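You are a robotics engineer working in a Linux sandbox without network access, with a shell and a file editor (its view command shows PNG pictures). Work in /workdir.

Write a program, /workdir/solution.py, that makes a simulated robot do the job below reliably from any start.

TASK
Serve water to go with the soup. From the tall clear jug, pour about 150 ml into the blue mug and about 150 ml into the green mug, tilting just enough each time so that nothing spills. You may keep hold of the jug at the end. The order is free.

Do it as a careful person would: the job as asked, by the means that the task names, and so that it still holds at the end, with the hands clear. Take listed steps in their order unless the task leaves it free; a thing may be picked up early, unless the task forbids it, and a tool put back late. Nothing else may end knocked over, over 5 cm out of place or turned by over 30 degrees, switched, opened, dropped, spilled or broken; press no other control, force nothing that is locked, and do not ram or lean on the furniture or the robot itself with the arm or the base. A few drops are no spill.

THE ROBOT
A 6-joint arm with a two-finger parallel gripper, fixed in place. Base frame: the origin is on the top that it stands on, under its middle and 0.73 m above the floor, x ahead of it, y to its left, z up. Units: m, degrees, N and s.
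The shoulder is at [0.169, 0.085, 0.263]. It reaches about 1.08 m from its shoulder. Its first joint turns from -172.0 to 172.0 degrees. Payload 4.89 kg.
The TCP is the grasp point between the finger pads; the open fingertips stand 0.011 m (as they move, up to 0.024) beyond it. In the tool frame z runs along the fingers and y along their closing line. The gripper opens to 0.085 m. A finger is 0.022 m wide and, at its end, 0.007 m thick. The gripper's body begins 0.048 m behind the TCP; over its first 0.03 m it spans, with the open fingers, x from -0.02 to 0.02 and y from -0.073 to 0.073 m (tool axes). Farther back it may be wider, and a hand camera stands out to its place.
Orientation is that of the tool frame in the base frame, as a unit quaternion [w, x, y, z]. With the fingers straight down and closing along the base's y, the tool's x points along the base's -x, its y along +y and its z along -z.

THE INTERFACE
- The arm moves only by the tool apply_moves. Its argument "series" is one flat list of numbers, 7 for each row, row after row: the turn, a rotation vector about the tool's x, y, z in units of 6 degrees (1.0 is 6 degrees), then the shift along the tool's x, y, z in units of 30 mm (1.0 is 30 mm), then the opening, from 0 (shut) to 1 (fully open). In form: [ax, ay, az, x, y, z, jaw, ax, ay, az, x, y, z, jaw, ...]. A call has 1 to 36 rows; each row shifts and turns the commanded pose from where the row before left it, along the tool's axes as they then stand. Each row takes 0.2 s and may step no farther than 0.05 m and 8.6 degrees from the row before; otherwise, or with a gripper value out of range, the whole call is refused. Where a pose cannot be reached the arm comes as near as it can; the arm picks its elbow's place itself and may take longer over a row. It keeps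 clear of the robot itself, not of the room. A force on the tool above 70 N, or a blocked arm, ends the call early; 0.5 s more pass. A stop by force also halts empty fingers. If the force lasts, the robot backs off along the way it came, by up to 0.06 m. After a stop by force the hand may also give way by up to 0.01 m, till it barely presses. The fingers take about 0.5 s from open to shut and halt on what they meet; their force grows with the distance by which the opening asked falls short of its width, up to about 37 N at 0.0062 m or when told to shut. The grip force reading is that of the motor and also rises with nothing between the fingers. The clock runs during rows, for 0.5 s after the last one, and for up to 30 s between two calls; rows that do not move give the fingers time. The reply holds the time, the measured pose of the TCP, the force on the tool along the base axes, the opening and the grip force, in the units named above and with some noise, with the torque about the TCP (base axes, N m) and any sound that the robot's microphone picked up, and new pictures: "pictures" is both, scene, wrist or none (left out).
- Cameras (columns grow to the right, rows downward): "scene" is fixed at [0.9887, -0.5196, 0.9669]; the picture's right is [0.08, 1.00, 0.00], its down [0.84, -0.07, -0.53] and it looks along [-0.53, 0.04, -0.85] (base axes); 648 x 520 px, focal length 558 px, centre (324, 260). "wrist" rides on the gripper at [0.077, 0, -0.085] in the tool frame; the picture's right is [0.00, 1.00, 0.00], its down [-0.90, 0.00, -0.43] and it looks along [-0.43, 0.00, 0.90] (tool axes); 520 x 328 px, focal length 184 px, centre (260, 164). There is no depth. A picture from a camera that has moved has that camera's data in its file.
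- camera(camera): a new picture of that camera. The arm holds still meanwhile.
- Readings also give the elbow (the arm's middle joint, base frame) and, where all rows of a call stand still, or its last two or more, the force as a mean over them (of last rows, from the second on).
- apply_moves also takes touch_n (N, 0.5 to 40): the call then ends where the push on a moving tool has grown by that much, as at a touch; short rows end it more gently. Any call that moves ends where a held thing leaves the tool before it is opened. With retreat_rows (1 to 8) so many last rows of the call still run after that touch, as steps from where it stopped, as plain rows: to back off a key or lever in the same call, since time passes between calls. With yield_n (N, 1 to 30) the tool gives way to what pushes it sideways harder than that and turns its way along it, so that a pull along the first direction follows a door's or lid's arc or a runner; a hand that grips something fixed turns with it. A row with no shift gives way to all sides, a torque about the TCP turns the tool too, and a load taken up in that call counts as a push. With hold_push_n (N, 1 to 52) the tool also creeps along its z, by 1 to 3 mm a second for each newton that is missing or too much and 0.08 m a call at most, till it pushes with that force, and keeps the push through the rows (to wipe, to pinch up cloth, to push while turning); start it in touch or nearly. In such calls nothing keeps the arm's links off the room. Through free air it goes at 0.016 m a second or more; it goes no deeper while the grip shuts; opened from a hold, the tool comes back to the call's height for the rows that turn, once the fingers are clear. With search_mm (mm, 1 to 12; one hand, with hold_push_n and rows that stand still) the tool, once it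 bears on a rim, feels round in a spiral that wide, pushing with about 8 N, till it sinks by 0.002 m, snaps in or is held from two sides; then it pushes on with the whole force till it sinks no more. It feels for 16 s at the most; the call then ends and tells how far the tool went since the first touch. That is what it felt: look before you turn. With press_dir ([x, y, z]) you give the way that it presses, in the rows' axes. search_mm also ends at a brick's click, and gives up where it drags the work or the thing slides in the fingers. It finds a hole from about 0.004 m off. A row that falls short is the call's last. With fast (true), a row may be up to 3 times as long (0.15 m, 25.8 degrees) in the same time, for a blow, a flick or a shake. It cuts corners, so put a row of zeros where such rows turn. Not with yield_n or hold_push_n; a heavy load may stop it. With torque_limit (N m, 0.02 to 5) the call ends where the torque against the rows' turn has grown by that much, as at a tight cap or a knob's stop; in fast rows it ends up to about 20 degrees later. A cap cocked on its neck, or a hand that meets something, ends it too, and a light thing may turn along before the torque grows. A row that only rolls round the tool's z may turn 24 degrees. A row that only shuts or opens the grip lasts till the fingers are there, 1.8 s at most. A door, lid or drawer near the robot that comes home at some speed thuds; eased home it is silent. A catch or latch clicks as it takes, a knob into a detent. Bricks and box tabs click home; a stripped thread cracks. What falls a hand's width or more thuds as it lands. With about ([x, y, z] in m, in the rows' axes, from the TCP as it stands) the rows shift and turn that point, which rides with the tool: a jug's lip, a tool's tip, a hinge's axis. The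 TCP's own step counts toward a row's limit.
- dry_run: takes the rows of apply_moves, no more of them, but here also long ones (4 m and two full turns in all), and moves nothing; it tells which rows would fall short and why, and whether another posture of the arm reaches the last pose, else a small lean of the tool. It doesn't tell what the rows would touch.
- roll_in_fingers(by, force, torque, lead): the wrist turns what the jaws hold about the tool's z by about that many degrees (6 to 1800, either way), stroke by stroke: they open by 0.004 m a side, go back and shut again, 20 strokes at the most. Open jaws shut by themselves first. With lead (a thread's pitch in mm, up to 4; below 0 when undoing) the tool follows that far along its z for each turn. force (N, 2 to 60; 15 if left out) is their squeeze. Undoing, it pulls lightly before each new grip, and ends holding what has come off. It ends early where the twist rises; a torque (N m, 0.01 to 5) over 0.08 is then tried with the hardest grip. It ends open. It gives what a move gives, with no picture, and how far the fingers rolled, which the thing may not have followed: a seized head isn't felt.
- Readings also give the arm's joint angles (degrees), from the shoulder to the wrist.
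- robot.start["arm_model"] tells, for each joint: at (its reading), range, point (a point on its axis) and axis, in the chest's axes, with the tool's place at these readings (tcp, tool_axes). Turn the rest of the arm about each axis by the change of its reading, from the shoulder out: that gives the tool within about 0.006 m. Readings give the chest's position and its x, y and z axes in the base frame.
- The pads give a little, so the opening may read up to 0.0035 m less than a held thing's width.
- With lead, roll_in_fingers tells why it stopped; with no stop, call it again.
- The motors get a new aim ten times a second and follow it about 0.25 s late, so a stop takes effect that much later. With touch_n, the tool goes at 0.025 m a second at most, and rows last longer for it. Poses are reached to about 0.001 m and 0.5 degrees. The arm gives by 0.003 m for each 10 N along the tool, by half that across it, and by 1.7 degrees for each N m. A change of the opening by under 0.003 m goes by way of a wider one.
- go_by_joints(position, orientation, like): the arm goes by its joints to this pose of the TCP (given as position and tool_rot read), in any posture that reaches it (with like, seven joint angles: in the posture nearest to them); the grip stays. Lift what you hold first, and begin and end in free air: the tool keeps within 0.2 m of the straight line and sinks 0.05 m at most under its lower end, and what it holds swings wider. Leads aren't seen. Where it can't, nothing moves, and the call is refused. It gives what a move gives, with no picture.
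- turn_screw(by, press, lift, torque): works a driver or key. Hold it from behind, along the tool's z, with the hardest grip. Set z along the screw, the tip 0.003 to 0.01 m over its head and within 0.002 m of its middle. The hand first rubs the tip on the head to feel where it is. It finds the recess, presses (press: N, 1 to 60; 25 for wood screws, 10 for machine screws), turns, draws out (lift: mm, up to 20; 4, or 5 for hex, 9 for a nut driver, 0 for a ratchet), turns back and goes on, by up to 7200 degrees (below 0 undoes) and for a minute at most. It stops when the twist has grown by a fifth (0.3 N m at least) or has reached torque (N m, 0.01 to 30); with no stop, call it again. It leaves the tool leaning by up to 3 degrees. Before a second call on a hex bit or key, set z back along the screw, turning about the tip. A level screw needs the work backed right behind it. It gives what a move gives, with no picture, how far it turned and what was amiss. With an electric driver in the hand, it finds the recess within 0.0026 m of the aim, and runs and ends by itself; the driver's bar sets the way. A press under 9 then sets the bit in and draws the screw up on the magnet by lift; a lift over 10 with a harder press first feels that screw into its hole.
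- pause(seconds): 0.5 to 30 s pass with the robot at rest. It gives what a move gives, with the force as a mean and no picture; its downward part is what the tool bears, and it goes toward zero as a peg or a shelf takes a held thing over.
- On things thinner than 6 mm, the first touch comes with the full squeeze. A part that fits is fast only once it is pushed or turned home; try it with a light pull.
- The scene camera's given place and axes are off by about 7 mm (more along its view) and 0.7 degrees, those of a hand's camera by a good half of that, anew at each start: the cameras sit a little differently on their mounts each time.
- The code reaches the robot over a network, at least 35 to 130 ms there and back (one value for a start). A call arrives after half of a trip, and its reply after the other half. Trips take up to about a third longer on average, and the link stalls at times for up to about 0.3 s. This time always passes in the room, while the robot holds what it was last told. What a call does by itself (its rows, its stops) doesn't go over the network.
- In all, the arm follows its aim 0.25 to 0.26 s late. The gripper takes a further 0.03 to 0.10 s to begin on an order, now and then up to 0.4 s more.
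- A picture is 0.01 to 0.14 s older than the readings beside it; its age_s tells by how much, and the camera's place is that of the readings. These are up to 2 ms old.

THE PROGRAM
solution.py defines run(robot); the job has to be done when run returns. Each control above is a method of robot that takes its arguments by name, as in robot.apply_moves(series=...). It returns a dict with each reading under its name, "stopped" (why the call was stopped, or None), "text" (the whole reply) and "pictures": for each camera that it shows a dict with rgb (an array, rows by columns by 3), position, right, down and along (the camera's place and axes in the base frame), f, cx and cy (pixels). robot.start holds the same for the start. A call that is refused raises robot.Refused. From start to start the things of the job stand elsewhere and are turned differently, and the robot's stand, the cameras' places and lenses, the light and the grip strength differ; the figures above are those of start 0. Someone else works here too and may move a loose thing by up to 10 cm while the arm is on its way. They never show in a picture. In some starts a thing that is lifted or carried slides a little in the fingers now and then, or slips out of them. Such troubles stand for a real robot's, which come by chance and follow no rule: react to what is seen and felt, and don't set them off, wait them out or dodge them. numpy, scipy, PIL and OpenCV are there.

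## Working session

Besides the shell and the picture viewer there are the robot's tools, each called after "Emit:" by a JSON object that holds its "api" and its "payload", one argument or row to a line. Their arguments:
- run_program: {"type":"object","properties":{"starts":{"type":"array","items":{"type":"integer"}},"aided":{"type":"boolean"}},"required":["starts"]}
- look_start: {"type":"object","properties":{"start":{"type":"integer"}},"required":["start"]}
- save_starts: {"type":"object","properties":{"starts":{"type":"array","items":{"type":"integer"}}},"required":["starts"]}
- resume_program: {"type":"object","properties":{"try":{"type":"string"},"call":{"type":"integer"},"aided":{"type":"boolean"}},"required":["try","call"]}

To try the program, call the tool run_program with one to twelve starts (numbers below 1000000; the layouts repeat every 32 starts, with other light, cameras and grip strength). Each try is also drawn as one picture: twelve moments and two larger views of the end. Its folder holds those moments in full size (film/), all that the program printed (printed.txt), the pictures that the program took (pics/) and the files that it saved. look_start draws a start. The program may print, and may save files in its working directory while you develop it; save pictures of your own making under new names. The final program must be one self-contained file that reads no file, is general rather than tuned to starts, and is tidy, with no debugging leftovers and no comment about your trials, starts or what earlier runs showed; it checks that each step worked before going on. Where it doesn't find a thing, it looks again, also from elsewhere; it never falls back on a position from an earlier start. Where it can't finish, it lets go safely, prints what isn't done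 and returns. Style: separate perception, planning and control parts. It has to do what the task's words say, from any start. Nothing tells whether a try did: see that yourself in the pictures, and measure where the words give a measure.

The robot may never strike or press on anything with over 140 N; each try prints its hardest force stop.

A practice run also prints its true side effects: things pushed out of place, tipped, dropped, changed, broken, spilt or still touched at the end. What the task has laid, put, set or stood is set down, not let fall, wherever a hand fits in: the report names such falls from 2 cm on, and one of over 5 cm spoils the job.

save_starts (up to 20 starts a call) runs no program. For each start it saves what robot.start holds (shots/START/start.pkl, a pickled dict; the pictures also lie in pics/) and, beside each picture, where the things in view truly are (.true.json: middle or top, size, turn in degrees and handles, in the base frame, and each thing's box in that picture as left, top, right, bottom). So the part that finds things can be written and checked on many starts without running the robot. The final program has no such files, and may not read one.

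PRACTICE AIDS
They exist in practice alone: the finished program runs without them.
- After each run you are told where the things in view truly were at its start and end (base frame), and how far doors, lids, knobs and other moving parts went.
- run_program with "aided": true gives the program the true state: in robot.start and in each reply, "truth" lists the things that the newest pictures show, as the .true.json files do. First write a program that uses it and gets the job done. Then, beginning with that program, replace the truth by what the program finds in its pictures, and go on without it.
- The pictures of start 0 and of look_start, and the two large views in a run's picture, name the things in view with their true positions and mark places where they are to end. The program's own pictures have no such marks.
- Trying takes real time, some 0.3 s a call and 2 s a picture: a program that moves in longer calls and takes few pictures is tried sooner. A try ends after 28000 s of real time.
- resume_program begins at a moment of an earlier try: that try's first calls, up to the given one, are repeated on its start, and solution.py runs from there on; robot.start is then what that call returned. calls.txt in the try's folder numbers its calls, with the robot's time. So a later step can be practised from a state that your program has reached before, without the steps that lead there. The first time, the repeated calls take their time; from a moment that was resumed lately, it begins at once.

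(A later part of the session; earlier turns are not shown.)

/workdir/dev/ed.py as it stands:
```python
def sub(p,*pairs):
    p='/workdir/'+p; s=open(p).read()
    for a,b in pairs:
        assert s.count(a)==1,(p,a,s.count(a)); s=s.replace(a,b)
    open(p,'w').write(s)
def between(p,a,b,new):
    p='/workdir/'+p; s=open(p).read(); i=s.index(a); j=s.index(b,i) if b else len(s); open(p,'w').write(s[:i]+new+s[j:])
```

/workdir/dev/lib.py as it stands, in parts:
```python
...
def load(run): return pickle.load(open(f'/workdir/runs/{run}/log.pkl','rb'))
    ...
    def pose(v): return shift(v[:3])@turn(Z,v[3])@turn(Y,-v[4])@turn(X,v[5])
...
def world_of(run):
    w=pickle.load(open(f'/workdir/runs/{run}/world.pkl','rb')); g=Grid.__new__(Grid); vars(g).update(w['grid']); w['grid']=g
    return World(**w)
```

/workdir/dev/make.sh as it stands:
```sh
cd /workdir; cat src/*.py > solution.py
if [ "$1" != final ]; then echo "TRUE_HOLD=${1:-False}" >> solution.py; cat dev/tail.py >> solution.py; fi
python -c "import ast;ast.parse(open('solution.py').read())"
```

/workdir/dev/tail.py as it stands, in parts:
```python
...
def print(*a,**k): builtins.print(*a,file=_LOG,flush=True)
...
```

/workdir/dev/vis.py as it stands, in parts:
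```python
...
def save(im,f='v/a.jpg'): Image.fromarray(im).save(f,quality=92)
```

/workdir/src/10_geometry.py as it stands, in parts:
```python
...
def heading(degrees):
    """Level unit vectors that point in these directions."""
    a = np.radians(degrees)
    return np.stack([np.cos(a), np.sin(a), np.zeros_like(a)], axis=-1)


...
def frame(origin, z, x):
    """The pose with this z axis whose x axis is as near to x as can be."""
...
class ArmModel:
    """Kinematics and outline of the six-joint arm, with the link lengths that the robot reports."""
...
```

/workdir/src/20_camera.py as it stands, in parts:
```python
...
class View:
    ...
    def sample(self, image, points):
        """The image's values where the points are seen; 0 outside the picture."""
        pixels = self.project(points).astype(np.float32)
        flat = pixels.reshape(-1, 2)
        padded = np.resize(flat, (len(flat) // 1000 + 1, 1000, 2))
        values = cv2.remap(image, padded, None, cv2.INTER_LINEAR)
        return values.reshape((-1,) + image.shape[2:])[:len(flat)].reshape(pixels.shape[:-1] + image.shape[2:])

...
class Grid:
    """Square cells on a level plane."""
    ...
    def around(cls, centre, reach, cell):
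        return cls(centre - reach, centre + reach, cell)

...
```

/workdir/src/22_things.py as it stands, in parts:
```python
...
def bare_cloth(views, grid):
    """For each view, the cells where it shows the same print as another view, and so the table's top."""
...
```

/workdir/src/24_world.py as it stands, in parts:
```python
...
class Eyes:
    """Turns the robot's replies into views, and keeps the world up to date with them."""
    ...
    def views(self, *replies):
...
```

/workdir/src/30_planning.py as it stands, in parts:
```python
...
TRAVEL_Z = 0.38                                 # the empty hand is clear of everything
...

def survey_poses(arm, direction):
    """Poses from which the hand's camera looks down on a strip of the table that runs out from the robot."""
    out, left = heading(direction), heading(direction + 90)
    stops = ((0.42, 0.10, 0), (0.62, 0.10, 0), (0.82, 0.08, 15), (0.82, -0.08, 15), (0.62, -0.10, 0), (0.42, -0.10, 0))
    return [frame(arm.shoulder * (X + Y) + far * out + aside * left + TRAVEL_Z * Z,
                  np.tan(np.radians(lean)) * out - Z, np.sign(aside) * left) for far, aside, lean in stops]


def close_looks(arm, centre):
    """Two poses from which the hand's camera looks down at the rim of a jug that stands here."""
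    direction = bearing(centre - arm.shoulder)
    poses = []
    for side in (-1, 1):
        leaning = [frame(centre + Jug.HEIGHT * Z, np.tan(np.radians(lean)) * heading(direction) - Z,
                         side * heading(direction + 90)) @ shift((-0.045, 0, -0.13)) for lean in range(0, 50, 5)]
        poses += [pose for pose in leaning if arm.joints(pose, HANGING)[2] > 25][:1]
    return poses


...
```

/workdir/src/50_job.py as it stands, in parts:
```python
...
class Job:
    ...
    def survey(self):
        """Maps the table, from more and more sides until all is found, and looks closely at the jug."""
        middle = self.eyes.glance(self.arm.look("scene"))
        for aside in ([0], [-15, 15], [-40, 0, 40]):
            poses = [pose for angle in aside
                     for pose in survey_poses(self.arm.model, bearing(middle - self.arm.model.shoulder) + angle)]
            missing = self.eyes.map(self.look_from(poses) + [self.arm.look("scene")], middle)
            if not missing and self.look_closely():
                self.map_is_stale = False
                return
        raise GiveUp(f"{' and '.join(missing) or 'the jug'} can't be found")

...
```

```bash
cd /workdir && cat src/40_control.py dev/tail.py dev/lib.py dev/q5.py dev/q3.py dev/all32.sh dev/ed.py; ls runs; ls runs/012_start16 runs/012_start16/pics
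```

```text
# ======================================================================================================
# Control
# ======================================================================================================

class Trouble(Exception):
    """A step has not worked; the job can go on from a safe state."""


class Arm:
    """The robot's controls, in poses of the tool."""
    ROWS = 36

    def __init__(self, robot):
        self.robot, self.reply = robot, robot.start
        self.model = ArmModel(robot.start)
        self.aim, self.jaw = self.pose, 1.0

    @property
    def pose(self):
        return tool_pose(self.reply)

    @property
    def gap(self):
        return self.reply["finger_gap"]

    @property
    def force(self):
        return np.array(self.reply.get("mean force", self.reply["contact_force"]))

    @property
    def squeeze(self):
        return self.reply["finger_force"]

    def send(self, poses, **options):
        """One call with a row for each pose; False if it was stopped or fell short."""
        series = []
        for pose in poses:
            step = self.aim[:3, :3].T @ (pose[:3, 3] - self.aim[:3, 3])
            series += [*rotation_between(self.aim, pose) / 6.0, *step / 0.03, self.jaw]
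            self.aim = pose
        self.reply = self.robot.apply_moves(series=[float(x) for x in series], **options)
        arrived = (not self.reply["stopped"] and np.linalg.norm(self.pose[:3, 3] - self.aim[:3, 3]) < 0.012
                   and np.linalg.norm(rotation_between(self.pose, self.aim)) < 4.0)
        if not arrived:
            self.aim = self.pose
        return arrived

    def glide(self, poses, speed=0.09, spin=20.0, check=None, **options):
        """Goes through the poses in stretches that start and end slowly, at these speeds (a second) at most."""
        poses = np.concatenate([[self.aim], np.reshape(poses, (-1, 4, 4))])
        rows = [max(np.linalg.norm(b[:3, 3] - a[:3, 3]) / speed, np.linalg.norm(rotation_between(a, b)) / spin, 1e-4)
                / 0.2 * np.pi / 2 for a, b in zip(poses, poses[1:])]
        marks = np.r_[0, np.cumsum(rows)]
        ends = np.linspace(0, marks[-1], int(marks[-1] / (self.ROWS - 2)) + 2)
        for start, end in zip(ends, ends[1:]):
            arrived = self.send(along(poses, marks, start + (end - start) * ease(int(end - start) + 2)), **options)
            if check:
                check()
            if not arrived:
                raise Trouble(f"the hand was held up ({self.reply['stopped'] or 'it fell short'})")

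    def feel(self, goal, push, step=0.005):
        """Goes straight to the goal, slowly; False if it touched something on the way."""
        start = self.aim
        count = int(max(np.linalg.norm(goal[:3, 3] - start[:3, 3]) / step,
                        np.linalg.norm(rotation_between(start, goal)) / 3.0)) + 1
        poses = along([start, goal], (0, count), np.arange(1, count + 1))
        return all(self.send(poses[k:k + self.ROWS], touch_n=push) for k in range(0, count, self.ROWS))

    def jump(self, goal, branch):
        """Goes by the joints from one high pose to another."""
        like = self.model.joints(goal, branch)
        try:
            self.reply = self.robot.go_by_joints(
                position=goal[:3, 3].tolist(), like=np.insert(like, 2, 0.0).tolist(),
                orientation=np.roll(Rotation.from_matrix(goal[:3, :3]).as_quat(), 1).tolist())
        except self.robot.Refused as refusal:
            raise Trouble(f"the arm can't go there ({refusal})") from None
        self.aim = self.pose
        if self.reply["stopped"] or np.abs(joint_readings(self.reply) - like).max() > 12:
            raise Trouble("the arm has not reached the posture")

    def set_jaw(self, opening, rows=2):
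        self.jaw = opening
        self.send([self.aim] * rows)

    def look(self, pictures="both", seconds=0.4):
        self.send([self.aim] * round(seconds / 0.2), pictures=pictures)
        return self.reply

    def load(self, seconds):
        """The mean weight (N) on the hand over this time."""
        self.reply = self.robot.pause(seconds=seconds)
        return -self.force[2]


# ---- development harness ----
import pickle,time,builtins,traceback,functools
_LOG=open('out.txt','w'); _L=[]; _EV=[]; _T0=time.monotonic()
def print(*a,**k): builtins.print(*a,file=_LOG,flush=True)
def _truth_jug(r):
    j=[t for t in r.get('truth',[]) if t['name']=='water jug']
    if not j: return None
    j=j[0]; c,h=np.array(j['centre']),np.array(j['handles'][0]); C,H=np.array([0.0238,0,0.105]),np.array([0.1048,0,0.134])
    def pose(v): return shift(v[:3])@turn(Z,v[3])@turn(Y,-v[4])@turn(X,v[5])
    def res(v):
        T=pose(v); p=place(T,np.array([C,H]))
        return np.r_[(p[0]-c)/0.0004,(p[1]-h)/0.0004,(tilt_of(T)-j['tilt'])/0.4,wrap(bearing(T[:3,0])-j['yaw'])/0.4,v[5]/5.0]
    return pose(least_squares(res,np.r_[c-[0,0,0.08],j['yaw'],j['tilt'],0.]).x)
class _R:
    def __init__(s,r): s.r=r; s.start=r.start; s.Refused=r.Refused; _L.append(r.start); s.job=None
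    def __getattr__(s,n):
        def f(**k):
            r=getattr(s.r,n)(**k); j=s.job
            _L.append(dict(r,call=n,args=k,hold=j.hold,aloft=j.aloft,aim=j.arm.aim,mounts=j.eyes.mounts,grip=None if j.grip is None else j.grip.pose))
            if r.get('stopped'): print('   stopped:',r['stopped'][:120])
            return r
        return f
def _trace(cls,name):
    f=getattr(cls,name)
    @functools.wraps(f)
    def g(self,*a,**k):
        show=lambda x: ('%s(%s)'%(type(x).__name__,','.join(show(v) for v in vars(x).values())) if isinstance(x,(Lift,Shove)) else 'G%d'%(POURING_GRIPS+TURNING_GRIPS).index(x) if isinstance(x,Grip) else '%.2f'%x if isinstance(x,float) else x if isinstance(x,str) else '.')
        print('#%d t=%.0f real=%d %s'%(len(_L)-1,_L[-1]['time'],time.monotonic()-_T0,name),*map(show,a))
        return f(self,*a,**k)
    setattr(cls,name,g)
for _n in ('survey','look_closely','take','shove','lift','fill','come_over','trickle','set_down','stand_up','let_go'): _trace(Job,_n)
if TRUE_HOLD:
    def _hold(self,reply,grip,last,weight):
        J=_truth_jug(reply); return last if J is None else np.linalg.inv(J)@tool_pose(reply)
    Eyes.hold=_hold
_run=run; _init=Job.__init__
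def _jinit(self,robot): _init(self,robot); robot.job=self
Job.__init__=_jinit
def run(robot):
    R=_R(robot)
    try: _run(R)
    except Exception: print(traceback.format_exc()); builtins.print('CRASH')
    finally:
        pickle.dump(_L,open('log.pkl','wb')); w=R.job.world
        if w is not None: pickle.dump({**vars(w),'grid':vars(w.grid)},open('world.pkl','wb'))
        builtins.print(' '.join('%.0f'%v for v in R.job.served.values()))
import sys,pickle,json,glob,time
sys.path.insert(0,'/workdir/dev')
for _f in sorted(glob.glob('/workdir/src/*.py')): exec(compile(open(_f).read(),_f,'exec'))
from vis import hcat,save
def truth_of(things):
    out={}; mugs=[]
    for t in things:
        if t['name']=='mug': mugs.append((np.array(t['centre'])*[1,1,0]-0.019*heading(t['yaw']),t['yaw']))
        if t['name']=='water jug': out['jug']=(np.array(t['centre'])*[1,1,0]-0.0238*heading(t['yaw']),t['yaw'])
    out['mugs']=mugs
    return out
def shot(s):
    st=pickle.load(open(f'/workdir/shots/{s}/start.pkl','rb'))
    return st,truth_of(json.load(open(glob.glob(f'/workdir/shots/{s}/pics/*scene.true.json')[0]))['things'])
def load(run): return pickle.load(open(f'/workdir/runs/{run}/log.pkl','rb'))
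def survey_of(L,n=8):
    V=[]
    for r in L[1:]:
        for k,p in r.get('pictures',{}).items():
            V.append(View(k,p))
        if sum(v.name=='wrist' for v in V)>=n and any(v.name=='scene' for v in V): break
    return V
RUNS10=[f'010_start{s}' for s in (8,61,35,4,13,45,0,9,12,14,18,21)]
RUNS9=[f'009_start{s}' for s in (3,4,7,8,13,26,29,34,35,36,45,61)]
def dots(im,px,col=(0,255,0),r=0,scale=1):
    for p in px:
        cv2.circle(im,(int(round((p[0]+0.5)*scale-0.5)),int(round((p[1]+0.5)*scale-0.5))),r,col,-1)
import os
def calibrated(run):
    L=load(run); V=survey_of(L,8 if run[:3]=='010' else 6); f=f'/tmp/cal_{run}.pkl'
    if not os.path.exists(f): pickle.dump(calibrate(V,Grid((-0.1,-1.2),(1.1,0.1),0.002)),open(f,'wb'))
    m=pickle.load(open(f,'rb'))
    for v in V: v.pose=v.stated@m[v.name]
    return L,V,m
def true_jug(r,guess=None):
    """jug pose from the truth; roll about its x axis from the bounding data"""
    j=[t for t in r['truth'] if t['name']=='water jug'][0]
    c,h=np.array(j['centre']),np.array(j['handles'][0]); C,H=np.array([0.0238,0,0.105]),np.array([0.1048,0,0.134])
    def pose(v): return shift(v[:3])@turn(Z,v[3])@turn(Y,-v[4])@turn(X,v[5])
    def res(v):
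        T=pose(v); p=place(T,np.array([C,H]))
        return np.r_[(p[0]-c)/0.0004,(p[1]-h)/0.0004,(np.degrees(np.arccos(np.clip(T[2,2],-1,1)))-j['tilt'])/0.4,wrap(bearing(T[:3,0])-j['yaw'])/0.4,v[5]/5.0]
    return pose(least_squares(res,np.r_[c-[0,0,0.08],j['yaw'],j['tilt'],0.]).x)
def inhand(run):
    L,V,m=calibrated(run)
    return [(r,View('wrist',r['pictures']['wrist'],m['wrist']),true_jug(r)) for r in L if 'wrist' in r.get('pictures',{}) and 0.005<r['finger_gap']<0.019]
def world_of(run):
    w=pickle.load(open(f'/workdir/runs/{run}/world.pkl','rb')); g=Grid.__new__(Grid); vars(g).update(w['grid']); w['grid']=g
    return World(**w)
import q4
from q4 import *
run=sys.argv[1]; L=load(run); q4.arm=arm=ArmModel(L[0]); import q3; q3.arm=arm; w=world_of(run); P=Planner(arm,w); J=w.jug
print(desc(J),J[:2,3],bearing(J[:3,0]),w.mugs,w.handles,w.tumblers)
for k,g in enumerate(POURING_GRIPS+TURNING_GRIPS):
    if np.isnan(arm.joints(J@g.pose,g.branch)).any(): print(name(g),'out of reach'); continue
    r=P.ready_pose(J,g); o=P.overhead_pose(r,g)
    t='  %s come: %s | enter: %s'%(name(g),why(P,np.array([o+(r-o)*t for t in(0,0.5,0.75)]),g.branch,stand=J),why(P,np.array([o,r,J@g.pose]),g.branch))
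    if k<2:
        for skid in (0,0.5,1):
            lift=np.concatenate([tipped(J,np.array([0.25,0.6])*LANDING_TILT,skid),raised(J,np.array([0,0.25,0.5,1]),skid)]); t+=' | '+why(P,lift@g.pose,g.branch,lift)
    else: jugs=tipped(J,np.array([0,SHOVE_TILT])); t+=' | '+why(P,jugs@g.pose,g.branch,jugs)
    print(t)
print(sorted(int(p.swing) or float(p.pull) for c,p in P.shoves(J)))
im=draw(w,600); k=600/1.1
for i,j in np.argwhere(w.table&(w.clutter>0.005))[::7]: p=w.grid.points[i,j]; cv2.putText(im,'%d'%(w.clutter[i,j]*100),(int((0.15-p[1])*k)-4,int((1-p[0])*k)+4),0,0.3,(0,0,0),1)
save(hcat([im,L[14]['pictures']['scene']['rgb'],np.vstack([L[9]['pictures']['wrist']['rgb'],L[5]['pictures']['wrist']['rgb']])]),'../v/a.jpg')
from lib import *
import __main__; __main__.World=World; __main__.Grid=Grid
W=pickle.load(open('/tmp/w32.pkl','rb')); arm=ArmModel(shot(0)[0])
def name(g):
    if g.gap<0.02: return 'hook%s%.0f'%('R' if g.pose[1,2]<0 else 'L',np.degrees(np.arcsin(-g.pose[2,2])))+('' if g.pose[2,0]>0 else 'f')
    return 'pinch%+.0f/%+d'%(np.degrees(np.arcsin(g.pose[0,2])),np.sign(g.pose[0,0]))
def desc(J):
    d=J[:3,3]-arm.shoulder*[1,1,0]; return 'D%.2f rel%4.0f'%(np.linalg.norm(d),wrap(bearing(J[:3,0])-bearing(d)))
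def solve(w,full=True):
    o=desc(w.jug); cols=['blue','green']
    for it in range(5):
        P=Planner(arm,w)
        if it==0: o+=' edge %.2f'%P.room.from_edge(w.jug[None])[0]+' serve '+','.join('%.1f'%P.serving_cost(g,cols) for g in POURING_GRIPS)
        s=P.next_step(cols)
        if s is None: return o+' FAIL'
        if isinstance(s,Lift):
            g=s.grip; o+=' => %s skid%.1f %.2f/%.2f'%(name(g),s.skid,P.reach_cost(w.jug,g),P.lift_cost(w.jug,g,s.skid))
            if not full: return o
            jug=raised(w.jug,1.,s.skid)
            for c in cols:
                y,cost=P.heading_for(c,jug@g.pose,g.pose)
                if y is None: return o+' NOWAY'
                jug=pouring(w.mugs[c],y,CARRY_TILT); o+=' q5=%d(%.1f)'%(arm.joints(jug@g.pose,LEVEL)[4],cost)
            sd=P.set_down(jug@g.pose,g,g.pose); return o+' down '+(desc(sd)+' q5=%d'%arm.joints(sd@g.pose,LEVEL)[4] if sd is not None else 'NONE')
        w=replace(w,jug=shoved(w.jug,s.swing,s.pull)); o+=' -> %s %+.0f/%.2f %s'%(name(s.grip),s.swing,s.pull,desc(w.jug))
    return o+' LOOP'
if __name__=='__main__':
    for s in map(int,sys.argv[1:]):
        t=time.time(); print('%2d'%s,solve(W[s]),'%.0fs'%(time.time()-t),flush=True)
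cd /workdir/dev; export OMP_NUM_THREADS=1; (timeout 550 python q3.py $(seq 0 15) > /tmp/o1.txt &  timeout 550 python q3.py $(seq 16 31) > /tmp/o2.txt; wait); cat /tmp/o1.txt /tmp/o2.txt | cut -c1-220
def sub(p,*pairs):
    p='/workdir/'+p; s=open(p).read()
    for a,b in pairs:
        assert s.count(a)==1,(p,a,s.count(a)); s=s.replace(a,b)
    open(p,'w').write(s)
def between(p,a,b,new):
    p='/workdir/'+p; s=open(p).read(); i=s.index(a); j=s.index(b,i) if b else len(s); open(p,'w').write(s[:i]+new+s[j:])
003_start24
004_start5
005_start2
005_start5
006_start0
006_start2
006_start34
006_start5
006_start66
006_start98
007_start2
007_start66
008_start2
008_start98
009_start13
009_start26
009_start29
009_start3
009_start34
009_start35
009_start36
009_start4
009_start45
009_start61
009_start7
009_start8
010_start0
010_start12
010_start13
010_start14
010_start18
010_start21
010_start35
010_start4
010_start45
010_start61
010_start8
010_start9
011_start0
012_start0
012_start1
012_start11
012_start13
012_start16
012_start2
012_start23
012_start25
012_start27
012_start30
012_start5
012_start8
013_start23
014_start23
runs/012_start16:
calls.txt
film
film.png
log.pkl
out.txt
pics
printed.txt
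solution.py
world.pkl

runs/012_start16/pics:
000_scene.json
000_scene.png
000_wrist.json
000_wrist.png
001_scene.json
001_scene.png
003_wrist.json
003_wrist.png
006_wrist.json
006_wrist.png
008_wrist.json
008_wrist.png
011_wrist.json
011_wrist.png
013_wrist.json
013_wrist.png
015_wrist.json
015_wrist.png
017_scene.json
017_scene.png
020_wrist.json
020_wrist.png
023_wrist.json
023_wrist.png
024_scene.json
024_scene.png
```

```bash
cd /workdir/dev && export OMP_NUM_THREADS=1 && python q5.py 012_start16 | cut -c1-260; cat q4.py; cat ../runs/012_start16/out.txt; python -c "
import json,glob
print(json.dumps(json.load(open(glob.glob('../shots/16/pics/*scene.true.json')[0]))['things']))"
```

```text
D0.82 rel-168 [ 0.42334357 -0.7401748 ] 127.92294680499468 {'blue': array([ 0.51233548, -0.58081269,  0.        ]), 'green': array([ 0.5123684 , -0.36429919,  0.        ])} {'blue': np.float64(100.0), 'green': np.float64(350.0)} [array([ 0.49606533, -0.8486991
  hookR-0 come: ok | enter: reach010 | reach111111 | reach011111 | reach000001
  hookL-0 come: handfore[0] -42 q5=-179 | enter: hand[1] -29 handfore[0] -42 q5=-179 | reach000001 | hand[0] 11 handfore[0] -33 q5=-176 | handfore[0] -33 jug[2] -5 q5=-175
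  pinch+0/-1 come: ok | enter: ok | ok
  pinch+0/+1 come: ok | enter: ok | ok
  pinch+12/-1 come: ok | enter: ok | ok
  pinch+12/+1 come: ok | enter: ok | ok
  pinch-15/-1 come: ok | enter: ok | ok
  pinch-15/+1 come: ok | enter: ok | ok
  pinch+22/-1 come: ok | enter: ok | elbow 10
  pinch+22/+1 come: ok | enter: ok | elbow 10
  pinch-30/-1 come: ok | enter: ok | ok
  pinch-30/+1 come: ok | enter: ok | ok
  pinch-45/-1 come: ok | enter: ok | ok
  pinch-45/+1 come: ok | enter: ok | ok
  hookR40 come: ok | enter: ok | ok
  hookL40 come: ok | enter: ok | ok
  hookR42f come: ok | enter: ok | ok
  hookL42f come: ok | enter: ok | ok
  hookR30 come: ok | enter: ok | ok
  hookL30 come: ok | enter: ok | ok
[-60, -50, -40, -30, -20, -10, 0.02]
from q3 import *
def why(P,tools,br,held=None,stand=None):
    s=P; q=arm.joints(tools,br)
    if np.isnan(q).any(): return 'reach'+''.join(map(str,np.isnan(q[:,2]).astype(int)))
    upper, fore, wrist, hand = arm.spheres(q)
    limbs=np.concatenate([fore,wrist,hand],-2); body=np.concatenate([upper,np.broadcast_to(s.column,upper.shape[:-2]+s.column.shape)],-2)
    R=dict(fore=s.room.distance(fore),wrist=s.room.distance(wrist),hand=s.room.distance(hand),table=(limbs[...,2]-limbs[...,3]).min(-1),handbody=distance_between(hand,body),wristcol=distance_between(wrist,s.column),handfore=distance_between(hand[...,3:,:],fore))
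    if held is not None:
        jug=carry_spheres(held,s.HULL); R.update(jug=s.room.distance(jug),jugarm=distance_between(jug,np.concatenate([body,fore],-2)))
    if stand is not None:
        local=carry_spheres(np.linalg.inv(stand),limbs); R.update(stand=(cylinder_distance(local,0,0,0.055,0.21)-local[...,3]).min(-1),strap=distance_between(local,s.HULL[-5:]))
    o=['%s[%d] %.0f'%(k,v.argmin(),v.min()*1000) for k,v in R.items() if v.min()<0.012]
    lim=np.minimum(q-arm.limits[:,0],arm.limits[:,1]-q)
    o+=['q%d=%.0f'%(j+1,q[lim[:,j].argmin(),j]) for j in range(6) if lim[:,j].min()<(14 if j==4 else 5)]
    if q[:,2].min()<14:o.append('elbow %.0f'%q[:,2].min())
    if br!=LEVEL and (np.abs(q[:,4]-90)>70).any(): o.append('q5 %.0f'%q[np.abs(q[:,4]-90).argmax(),4])
    if (np.abs(np.diff(q,axis=0))>150).any(): o.append('jump')
    return ' '.join(o) or 'ok'
def draw(w,size=330):
    im=np.full((size,size,3),255,np.uint8); k=size/1.1
    f=lambda p:(int((0.15-p[1])*k),int((1.0-p[0])*k))
    for i,j in np.argwhere(w.table): cv2.circle(im,f(w.grid.points[i,j]),2,(250,225,235) if w.clutter[i,j]<0.01 else (150,150,150),-1)
    for c,col in zip(w.mugs.values(),[(0,0,255),(0,160,0)]): cv2.circle(im,f(c),int(0.039*k),col,-1); cv2.circle(im,f(c),int(0.078*k),col,1)
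    for c in w.tumblers: cv2.circle(im,f(c),int(0.039*k),(0,0,0),1)
    J=w.jug; cv2.circle(im,f(J[:3,3]),int(0.058*k),(255,0,0),2); cv2.line(im,f(J[:3,3]),f(place(J,0.11*X[None])[0]),(255,0,0),3); cv2.circle(im,f(arm.shoulder),15,(0,0,0),-1)
    return im
if __name__=='__main__':
  ims=[]
  for s in map(int,sys.argv[1:]):
    w=W[s]; P=Planner(arm,w); print('layout',s,desc(w.jug)); ims.append(draw(w)); cv2.putText(ims[-1],str(s),(5,20),0,0.7,(0,0,0),2)
    for k,g in enumerate(POURING_GRIPS+TURNING_GRIPS):
        J=w.jug
        if np.isnan(arm.joints(J@g.pose,g.branch)).any(): continue
        r=P.ready_pose(J,g); o=P.overhead_pose(r,g)
        c=why(P,np.array([o+(r-o)*t for t in(0,0.5,0.75)]),g.branch,stand=J)
        if 'table' in c: continue
        t='  %s come: %s | enter: %s'%(name(g),c,why(P,np.array([o,r,J@g.pose]),g.branch))
        if k<2:
            for skid in (0,0.5,1):
                lift=np.concatenate([tipped(J,np.array([0.25,0.6])*LANDING_TILT,skid),raised(J,np.array([0,0.25,0.5,1]),skid)]); t+=' | '+why(P,lift@g.pose,g.branch,lift)
        else: jugs=tipped(J,np.array([0,SHOVE_TILT])); t+=' | '+why(P,jugs@g.pose,g.branch,jugs)
        print(t)
    print('   pivots',sorted(int(p.swing) or float(p.pull) for c,p in P.shoves(J)))
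  while len(ims)%3: ims.append(ims[0]*0)
  save(np.vstack([np.hstack(ims[i:i+3]) for i in range(0,len(ims),3)]),'../v/a.jpg')
#0 t=0 real=0 survey
#14 t=23 real=39 look_closely
Stopping, as there is no room to take the jug.
#19 t=38 real=63 let_go
The blue mug has had 0 ml: not done.
The green mug has had 0 ml: not done.
[{"name": "water jug", "centre": [0.407, -0.721, 0.105], "size": [0.175, 0.119, 0.21], "yaw": 128.0, "tilt": 0, "foot_top_z": [0.0, 0.21], "handles": [[0.358, -0.658, 0.134]], "box": [278, 387, 400, 520]}, {"name": "mug", "centre": [0.51, -0.563, 0.048], "size": [0.116, 0.078, 0.095], "yaw": 97.0, "tilt": 0, "foot_top_z": [0.0, 0.095], "handles": [[0.503, -0.51, 0.056]], "box": [370, 339, 431, 432]}, {"name": "mug", "centre": [0.528, -0.369, 0.048], "size": [0.116, 0.078, 0.095], "yaw": -3.0, "tilt": 0, "foot_top_z": [0.0, 0.095], "handles": [[0.581, -0.372, 0.056]], "box": [352, 246, 423, 319]}, {"name": "soup spoon", "centre": [0.246, -0.592, 0.038], "size": [0.125, 0.032, 0.038], "yaw": 132.0, "tilt": 17, "foot_top_z": [0.002, 0.075], "handles": [[0.224, -0.568, 0.056]], "box": [176, 373, 239, 452]}, {"name": "soup bowl", "centre": [0.265, -0.61, 0.028], "size": [0.131, 0.131, 0.055], "yaw": 135.0, "tilt": 0, "foot_top_z": [0.0, 0.056], "box": [168, 377, 268, 462]}, {"name": "marrow piece", "centre": [0.117, -0.594, 0.094], "size": [0.016, 0.016, 0.007], "yaw": 135.0, "tilt": 2, "foot_top_z": [0.091, 0.098], "box": [96, 388, 102, 397]}, {"name": "marrow piece", "centre": [0.105, -0.577, 0.094], "size": [0.019, 0.015, 0.009], "yaw": 135.0, "tilt": 3, "foot_top_z": [0.089, 0.099], "box": [86, 377, 98, 387]}, {"name": "bread slice", "centre": [0.138, -0.508, 0.039], "corners": [[0.069, -0.502, 0.049], [0.157, -0.57, 0.046], [0.194, -0.528, 0.03], [0.132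, -0.441, 0.031]], "top_z": 0.059, "box": [90, 334, 174, 402]}, {"name": "marrow piece", "centre": [0.121, -0.614, 0.094], "size": [0.011, 0.019, 0.008], "yaw": 135.0, "tilt": 1, "foot_top_z": [0.09, 0.098], "box": [96, 401, 104, 412]}, {"name": "bread slice", "centre": [0.162, -0.541, 0.03], "corners": [[0.145, -0.614, 0.049], [0.223, -0.534, 0.02], [0.189, -0.482, 0.015], [0.091, -0.534, 0.048]], "top_z": 0.057, "box": [114, 361, 197, 428]}, {"name": "marrow piece", "centre": [0.088, -0.559, 0.094], "size": [0.019, 0.013, 0.008], "yaw": 135.0, "tilt": 6, "foot_top_z": [0.089, 0.1], "box": [76, 370, 87, 375]}, {"name": "bread plate", "centre": [0.156, -0.503, 0.019], "size": [0.194, 0.194, 0.018], "yaw": 135.0, "tilt": 10, "foot_top_z": [-0.007, 0.044], "box": [113, 325, 217, 421]}, {"name": "marrow piece", "centre": [0.125, -0.637, 0.093], "size": [0.02, 0.022, 0.012], "yaw": 135.0, "tilt": 3, "foot_top_z": [0.086, 0.099], "box": [90, 415, 102, 430]}, {"name": "green pepper piece", "centre": [0.104, -0.622, 0.094], "size": [0.017, 0.023, 0.006], "yaw": 135.0, "tilt": 1, "foot_top_z": [0.091, 0.097], "box": [77, 409, 88, 418]}, {"name": "tomato piece", "centre": [0.077, -0.592, 0.091], "size": [0.035, 0.048, 0.014], "yaw": 135.0, "tilt": 2, "foot_top_z": [0.083, 0.099], "box": [55, 383, 80, 407]}, {"name": "bread slice", "centre": [0.106, -0.493, 0.029], "corners": [[0.043, -0.521, 0.054], [0.116, -0.565, 0.032], [0.16, -0.452, 0.012], [0.115, -0.423, 0.026]], "top_z": 0.06, "box": [86, 328, 159, 356]}]
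```

View /workdir/v/a.jpg

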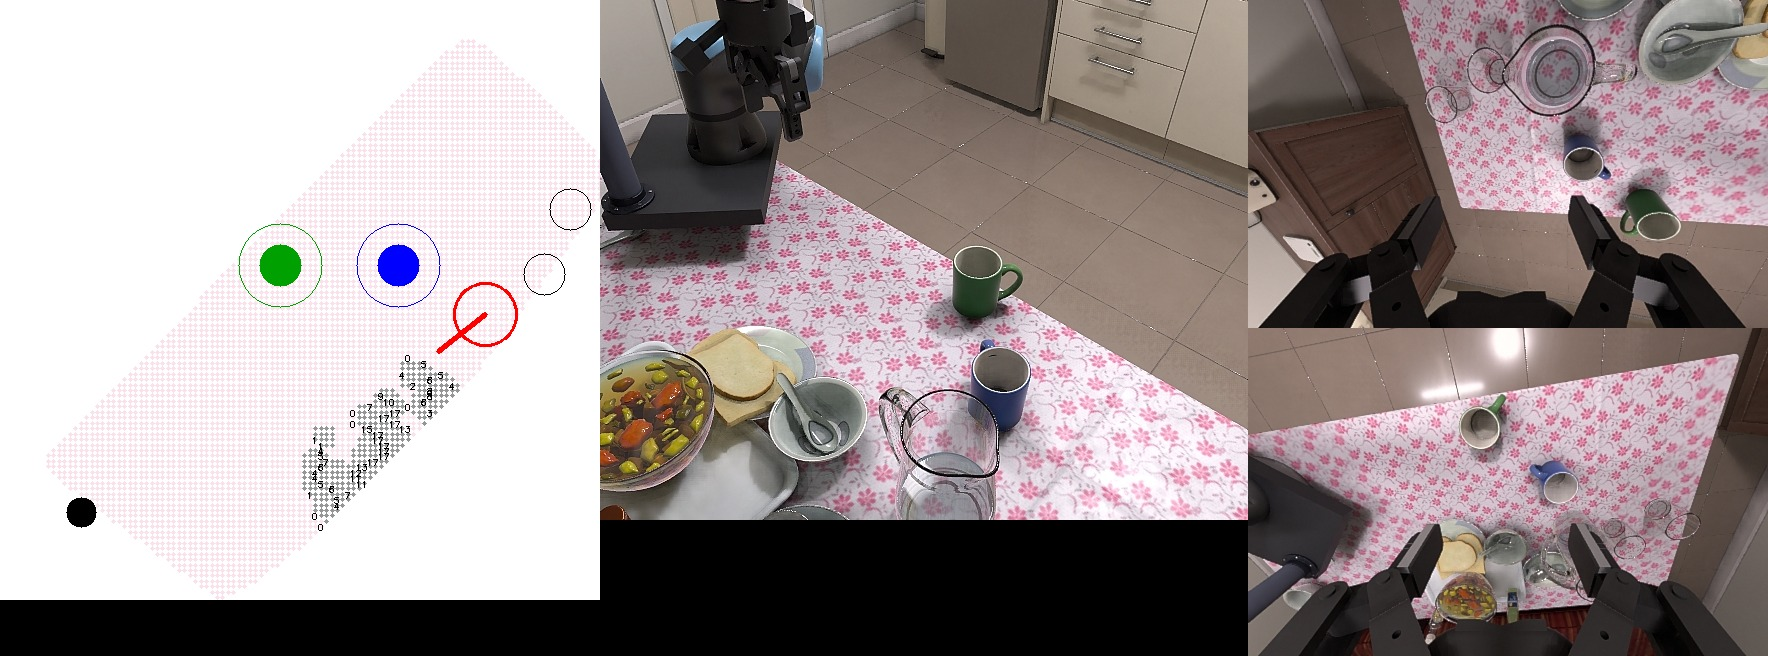

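```bash
cd /workdir/dev && export OMP_NUM_THREADS=1 && cat > n4.py <<'E'
from lib import *
run=sys.argv[1]; L=load(run); arm=ArmModel(L[0]); E=Eyes(arm); E.mounts=L[-1]['mounts']
R=[r for r in L[1:] if r.get('pictures')]
print([(list(r['pictures']),np.round(r['position'],2).tolist()) for r in R])
w=world_of(run); mid=w.grid.points[72,72]; fine=Grid.around(mid,0.72,0.002)
V=E.views(*R[1:8]); b=np.sum(bare_cloth(V,fine),0)
V2=E.views(*R[1:11]); b2=np.sum(bare_cloth(V2,fine),0)
def show(b): return np.flip(np.stack([np.clip(b*60,0,255)]*3,-1).astype(np.uint8),(0,1))
plan=lambda v: np.flip(v.sample(v.rgb,fine.points).astype(np.uint8),(0,1))
s=lambda im: cv2.resize(im,(400,400),interpolation=cv2.INTER_AREA)
ims=[s(show(b)),s(show(b2))]+[s(plan(v)) for v in V2]
save(np.vstack([np.hstack(ims[i:i+4]) for i in (0,4,8)]),'../v/a.jpg')
E
python n4.py 012_start16
```

```text
[(['scene'], [0.38, -0.44, 0.38]), (['wrist'], [0.39, -0.27, 0.38]), (['wrist'], [0.51, -0.43, 0.38]), (['wrist'], [0.62, -0.6, 0.38]), (['wrist'], [0.49, -0.7, 0.38]), (['wrist'], [0.36, -0.55, 0.38]), (['wrist'], [0.23, -0.4, 0.38]), (['scene'], [0.23, -0.4, 0.38]), (['wrist'], [0.46, -0.72, 0.34]), (['wrist'], [0.38, -0.76, 0.34]), (['scene'], [0.38, -0.76, 0.34])]
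```

View /workdir/v/a.jpg

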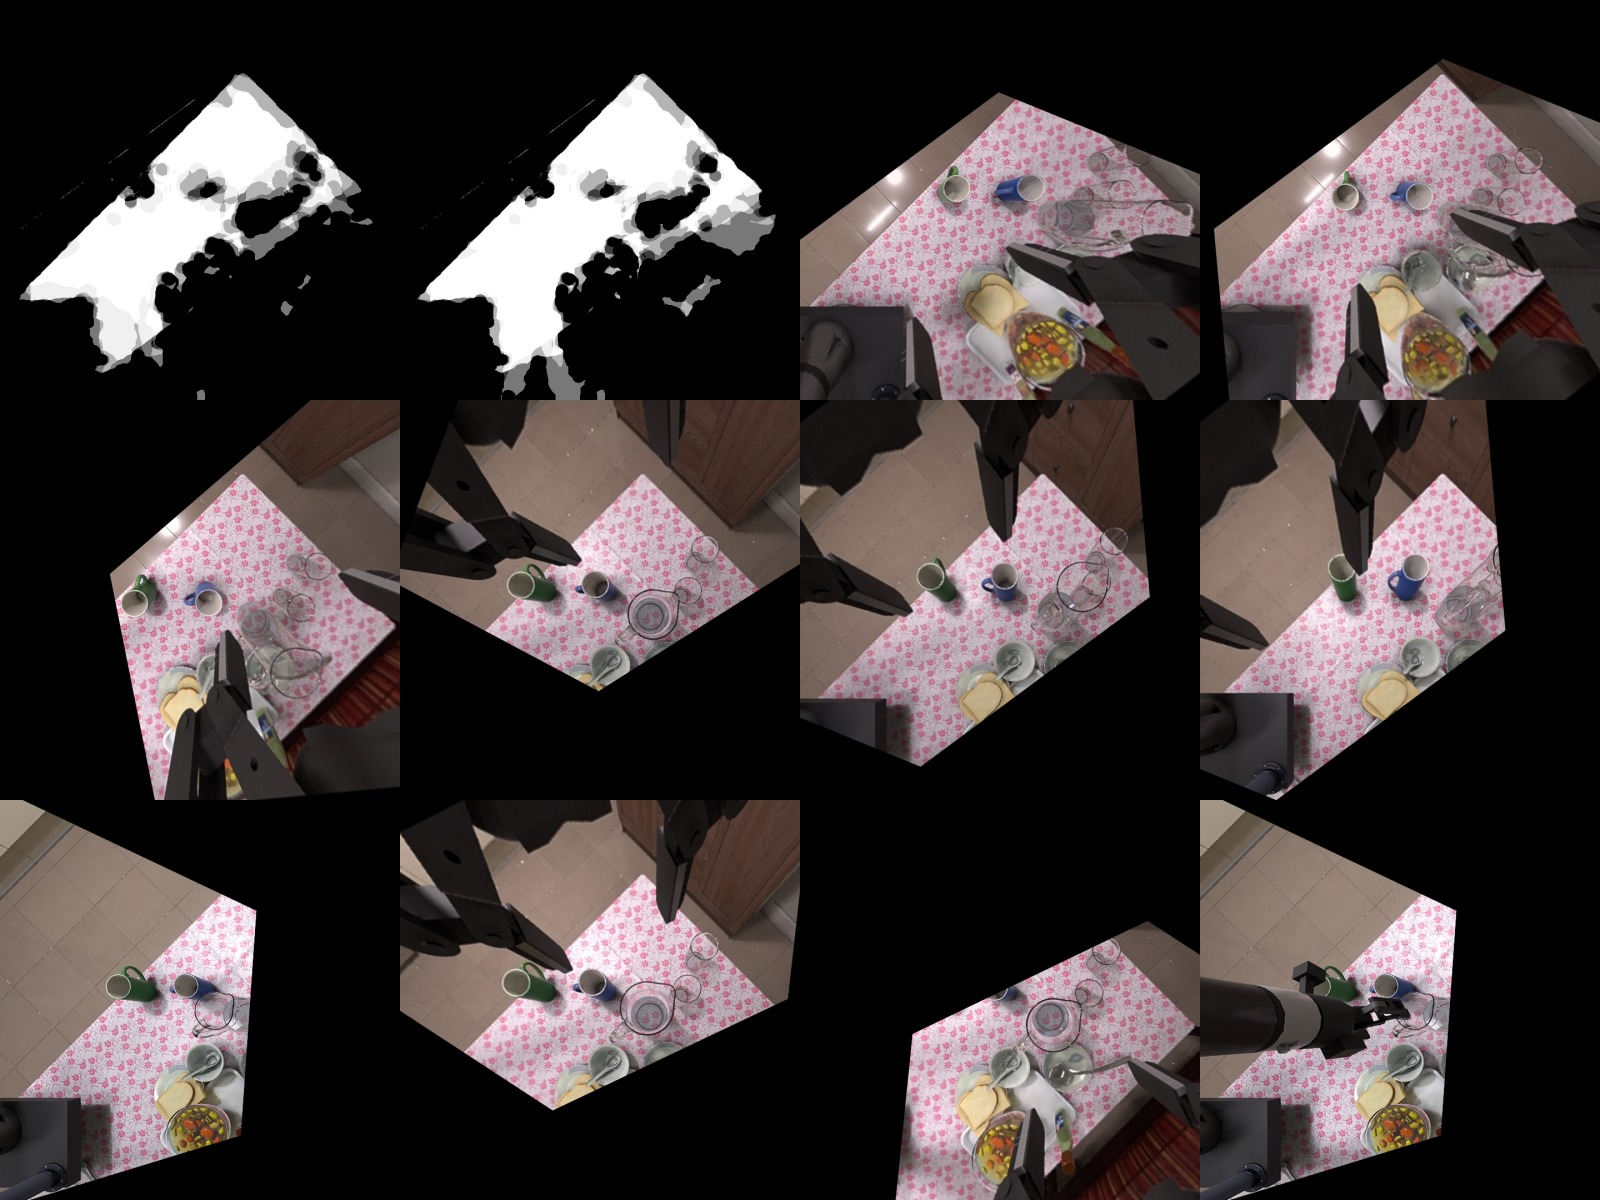

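```bash
cd /workdir/dev && export OMP_NUM_THREADS=1 && python - <<'E'
from ed import *
between('src/30_planning.py','def survey_poses(','def close_looks(','''def survey_poses(arm, direction):
    """Poses from which the hand's camera looks down on a strip of the table that runs out from the robot."""
    out, left = heading(direction), heading(direction + 90)
    stops = ((0.42, 0.10, 0), (0.62, 0.10, 0), (0.82, 0.08, 15), (0.82, -0.08, 15), (0.62, -0.10, 0), (0.42, -0.10, 0))
    poses = [frame(arm.shoulder * (X + Y) + far * out + aside * left + TRAVEL_Z * Z,
                   np.tan(np.radians(lean)) * out - Z, np.sign(aside) * left) for far, aside, lean in stops]
    return [pose for pose in poses if pose[0, 3] > arm.MAST[0] + 0.16]


''')
sub('src/50_job.py',('for aside in ([0], [-15, 15], [-40, 0, 40]):','for aside in ([13, -13], [40, 20, 0, -20, -40]):'))
E
cd /workdir; bash dev/make.sh False; cat dev/a1.py dev/a2.py; grep -n "drift\|camera" /dev/null; ls /tmp/w32.pkl
```

```text
from lib import *
def tj(r):
    try: return true_jug(r)
    except (IndexError,KeyError): return None
def trace(run,a,b,every=1):
    L=load(run)
    for i,r in list(enumerate(L))[a:b:every]:
        J=tj(r); T=tool_pose(r); o='%d t%.0f %s'%(i,r['time'],r.get('call','')[:5]+('*' if r.get('pictures') else ''))
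        if J is not None and r.get('grip') is not None:
            H=np.linalg.inv(J)@T; o+=' tilt %.1f'%tilt_of(J)+' H'+str((H[:3,3]*1000).round().astype(int))+str(rotation_between(r['grip'],H).round().astype(int))
            if r['hold'] is not None: o+=' bel %.1f'%tilt_of(r['aim']@np.linalg.inv(r['hold']))
        print(o,'F',np.round(r.get('mean force',r['contact_force']),1),'T',np.round(r['wrist_torque'],2),'gap',r['finger_gap'],int(r['finger_force']))
if __name__=='__main__': trace(sys.argv[1],*map(int,sys.argv[2:]))
from a1 import *
for run in sys.argv[1:]:
    L=load(run); o=[]; last=None
    for i,r in enumerate(L):
        if r.get('grip') is None or r['hold'] is None or abs(r['grip'][2,2])>0.1: continue
        J=tj(r)
        if J is None: continue
        H=np.linalg.inv(J)@tool_pose(r); s=np.sign(r['grip'][1,2]); v=np.array([s*H[1,3]*1000,H[2,3]*1000,-s*rotation_between(r['grip'],H)[2],r['finger_force']])
        tq=-s*np.array(r['wrist_torque'])@tool_pose(r)[:3,2]
        if last is None or (np.abs(v-last)>[3,3,3,3.5]).any():
            o.append('t%d(%d°,%.2f) d%d z%d p%d F%d'%(r['time'],tilt_of(J),tq,*v.round())); last=v
    print(run[4:],' | '.join(o[:11]))
/tmp/w32.pkl
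```

Emit:
{"api": "run_program", "payload": {
  "starts": [16,23,5,11],
  "aided": true
}}

```text
start 16: the program ran to its end; ended at 514 s after 170 calls; force stops 0; side effects: none; picture: runs/015_start16/film.png
truly, at the start (base frame, m): water jug middle [0.407, -0.721, 0.105], turned 128.0 degrees; mug middle [0.51, -0.563, 0.048], turned 97.0 degrees; mug middle [0.528, -0.369, 0.048], turned -3.0 degrees; soup spoon middle [0.246, -0.592, 0.038], turned 132.0 degrees; soup bowl middle [0.265, -0.61, 0.028], turned 135.0 degrees; marrow piece middle [0.117, -0.594, 0.094], turned 135.0 degrees; marrow piece middle [0.105, -0.577, 0.094], turned 135.0 degrees; bread slice middle [0.138, -0.508, 0.039]; marrow piece middle [0.121, -0.614, 0.094], turned 135.0 degrees; bread slice middle [0.162, -0.541, 0.03]; marrow piece middle [0.088, -0.559, 0.094], turned 135.0 degrees; bread plate middle [0.156, -0.503, 0.019], turned 135.0 degrees; marrow piece middle [0.125, -0.637, 0.093], turned 135.0 degrees; green pepper piece middle [0.104, -0.622, 0.094], turned 135.0 degrees; tomato piece middle [0.077, -0.592, 0.091], turned 135.0 degrees; bread slice middle [0.106, -0.493, 0.029]
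truly, at the end (base frame, m): water jug middle [0.609, -0.729, 0.105], turned -136.0 degrees; mug middle [0.51, -0.563, 0.048], turned 97.0 degrees; tumbler middle [0.615, -0.898, 0.046], turned 135.0 degrees
154 156

start 23: the program ran to its end; ended at 520 s after 159 calls; force stops 0; side effects: none; picture: runs/015_start23/film.png
truly, at the start (base frame, m): water jug middle [0.432, -0.701, 0.105], turned 139.0 degrees; mug middle [0.542, -0.508, 0.048], turned -92.0 degrees; mug middle [0.423, -0.394, 0.048], turned -124.0 degrees
truly, at the end (base frame, m): water jug middle [0.286, -0.517, 0.105], turned 164.0 degrees; mug middle [0.542, -0.508, 0.048], turned -92.0 degrees; mug middle [0.423, -0.394, 0.048], turned -124.0 degrees; marrow piece middle [0.069, -0.612, 0.094], turned 135.0 degrees; bread slice middle [0.103, -0.543, 0.039]; marrow piece middle [0.085, -0.65, 0.094], turned 135.0 degrees; marrow piece middle [0.014, -0.582, 0.094], turned 135.0 degrees; marrow piece middle [0.023, -0.599, 0.093], turned 135.0 degrees; bread slice middle [0.126, -0.576, 0.03]; tomato piece middle [0.041, -0.627, 0.091], turned 135.0 degrees; green pepper piece middle [0.069, -0.657, 0.094], turned 135.0 degrees; bread plate middle [0.12, -0.538, 0.019], turned 135.0 degrees; soup spoon middle [0.21, -0.627, 0.038], turned 132.0 degrees; marrow piece middle [0.09, -0.673, 0.093], turned 135.0 degrees; bread slice middle [0.071, -0.528, 0.029]; tomato piece middle [0.045, -0.658, 0.095], turned 135.0 degrees
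154 143

start 5: the program ran to its end; ended at 513 s after 152 calls; force stops 0; side effects: none; picture: runs/015_start5/film.png
truly, at the start (base frame, m): water jug middle [0.719, -0.636, 0.105], turned 121.0 degrees; mug middle [0.414, -0.479, 0.048], turned -31.0 degrees; mug middle [0.24, -0.159, 0.048], turned -130.0 degrees; soup spoon middle [0.175, -0.521, 0.038], turned 132.0 degrees; soup bowl middle [0.195, -0.54, 0.028], turned 135.0 degrees; bread slice middle [0.091, -0.47, 0.03]; bread slice middle [0.067, -0.437, 0.039]; bread plate middle [0.085, -0.432, 0.019], turned 135.0 degrees; tomato piece middle [0.006, -0.521, 0.091], turned 135.0 degrees; bread slice middle [0.035, -0.422, 0.029]
truly, at the end (base frame, m): water jug middle [0.287, -0.352, 0.105], turned -146.0 degrees; mug middle [0.414, -0.479, 0.048], turned -31.0 degrees; mug middle [0.24, -0.159, 0.048], turned -130.0 degrees; soup spoon middle [0.175, -0.521, 0.038], turned 132.0 degrees; soup bowl middle [0.195, -0.54, 0.028], turned 135.0 degrees; bread slice middle [0.067, -0.437, 0.039]; bread slice middle [0.091, -0.47, 0.03]; tomato piece middle [0.006, -0.521, 0.091], turned 135.0 degrees; bread plate middle [0.085, -0.432, 0.019], turned 135.0 degrees; bread slice middle [0.035, -0.422, 0.029]; bottle cap middle [0.006, -0.709, 0.137], turned 132.0 degrees; glass serving bowl middle [-0.025, -0.551, 0.056], turned 135.0 degrees
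155 164

start 11: the program ran to its end; ended at 493 s after 148 calls; force stops 0; side effects: none; picture: runs/015_start11/film.png
truly, at the start (base frame, m): water jug middle [0.786, -0.704, 0.105], turned 41.0 degrees; mug middle [0.688, -0.557, 0.048], turned -49.0 degrees; mug middle [0.508, -0.373, 0.048], turned -139.0 degrees; marrow piece middle [0.069, -0.541, 0.094], turned 135.0 degrees; marrow piece middle [0.014, -0.511, 0.094], turned 135.0 degrees; marrow piece middle [0.023, -0.529, 0.093], turned 135.0 degrees; tomato piece middle [0.041, -0.556, 0.091], turned 135.0 degrees; tomato piece middle [0.045, -0.587, 0.095], turned 135.0 degrees; tomato piece middle [-0.006, -0.558, 0.092], turned 135.0 degrees; pumpkin piece middle [-0.023, -0.535, 0.092], turned 135.0 degrees; marrow piece middle [0.09, -0.602, 0.093], turned 135.0 degrees; onion piece middle [-0.029, -0.567, 0.093], turned 135.0 degrees; cabbage piece middle [-0.023, -0.589, 0.095], turned 135.0 degrees; tomato piece middle [0.014, -0.612, 0.09], turned 135.0 degrees; marrow piece middle [0.068, -0.633, 0.092], turned 135.0 degrees; onion piece middle [-0.052, -0.554, 0.093], turned 135.0 degrees
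truly, at the end (base frame, m): water jug middle [0.475, -0.499, 0.105], turned 75.0 degrees; mug middle [0.688, -0.557, 0.048], turned -49.0 degrees; mug middle [0.508, -0.373, 0.048], turned -139.0 degrees; soup spoon middle [0.21, -0.557, 0.038], turned 132.0 degrees; soup bowl middle [0.23, -0.575, 0.028], turned 135.0 degrees
151 161
```

```bash
cd /workdir/dev && export OMP_NUM_THREADS=1; for s in 16 23 5 11; do echo == $s; cat ../runs/015_start$s/out.txt | tr '\n' ';' | sed 's/ real=[0-9]*//g'; echo; tail -3 ../runs/015_start$s/out.txt | head -1; done; python a2.py 015_start16 015_start23 015_start5 015_start11
```

```text
== 16
#0 t=0 survey;#26 t=45 look_closely;#31 t=66 take G3;#39 t=87 shove Shove(G3,-30.00,0.00);#42 t=93 let_go;#42 t=93 stand_up;#54 t=111 look_closely;#59 t=121 take G3;#67 t=142 shove Shove(G3,60.00,0.00);#71 t=151 let_go;#71 t=151 stand_up;#79 t=165 look_closely;#84 t=174 take G1;#92 t=198 lift Lift(G1,0.50);#97 t=212 fill green;#97 t=212 come_over green;#100 t=238 trickle green 210.00 14.22;#119 t=333 fill blue;#119 t=333 come_over blue;#122 t=357 trickle blue 230.00 12.79;#143 t=454 let_go;#143 t=454 set_down;   stopped: stopped in row 15: the force on the tool changed by as much as was asked; the commanded pose now lies on the row's line,;#150 t=480 stand_up;The blue mug has had 154 ml.;The green mug has had 156 ml.;
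#150 t=480 real=1264 stand_up
== 23
#0 t=0 survey;#26 t=44 look_closely;#31 t=66 take G2;#39 t=84 shove Shove(G2,40.00,0.00);#42 t=92 let_go;#42 t=92 stand_up;#52 t=108 look_closely;#57 t=120 take G1;#65 t=143 lift Lift(G1,0.50);#70 t=157 fill blue;#70 t=157 come_over blue;#73 t=180 trickle blue 210.00 14.22;#94 t=282 fill green;#94 t=282 come_over green;#97 t=303 trickle green 220.00 12.75;#132 t=458 let_go;#132 t=458 set_down;   stopped: stopped in row 16: the force on the tool changed by as much as was asked; the commanded pose now lies on the row's line,;#139 t=487 stand_up;The blue mug has had 154 ml.;The green mug has had 143 ml.;
#139 t=487 real=1464 stand_up
== 5
#0 t=0 survey;#26 t=45 look_closely;#31 t=70 take G7;#39 t=88 shove Shove(G7,-10.00,0.00);#41 t=92 let_go;#41 t=92 stand_up;#53 t=111 look_closely;#58 t=121 take G0;#66 t=142 lift Lift(G0,1.00);#71 t=157 fill blue;#71 t=157 come_over blue;#74 t=183 trickle blue 60.00 14.26;#99 t=299 fill green;#99 t=299 come_over green;#104 t=340 trickle green 290.00 12.75;#127 t=448 let_go;#127 t=448 set_down;   stopped: stopped in row 17: the force on the tool changed by as much as was asked; the commanded pose now lies on the row's line,;#134 t=481 stand_up;The blue mug has had 155 ml.;The green mug has had 164 ml.;
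#134 t=481 real=1541 stand_up
== 11
#0 t=0 survey;#26 t=47 look_closely;#31 t=67 take G16;#39 t=88 shove Shove(G16,0.00,0.02);#41 t=92 let_go;#41 t=92 stand_up;#49 t=108 look_closely;#54 t=118 take G0;#62 t=141 lift Lift(G0,0.50);#67 t=157 fill blue;#67 t=157 come_over blue;#70 t=183 trickle blue 90.00 14.29;#93 t=298 fill green;#93 t=298 come_over green;#96 t=321 trickle green 70.00 12.80;#117 t=420 let_go;#117 t=420 set_down;   stopped: stopped in row 16: the force on the tool changed by as much as was asked; the commanded pose now lies on the row's line,;#124 t=454 stand_up;The blue mug has had 151 ml.;The green mug has had 161 ml.;
#124 t=454 real=1350 stand_up
start16 t201(16°,0.39) d-4 z142 p1 F30 | t505(0°,0.03) d-6 z142 p1 F0
start23 t146(16°,0.36) d-5 z142 p0 F22 | t208(67°,-0.30) d-2 z141 p1 F22 | t367(72°,-0.38) d-2 z144 p7 F22 | t441(41°,0.29) d0 z147 p9 F22 | t510(0°,0.00) d-1 z147 p8 F0
start5 t146(16°,0.01) d-3 z141 p0 F26 | t154(44°,0.33) d4 z141 p0 F26 | t323(45°,0.29) d7 z142 p0 F26 | t503(0°,0.02) d7 z142 p2 F0
start11 t144(17°,0.27) d-5 z141 p0 F32 | t483(0°,0.01) d-5 z141 p0 F0
```

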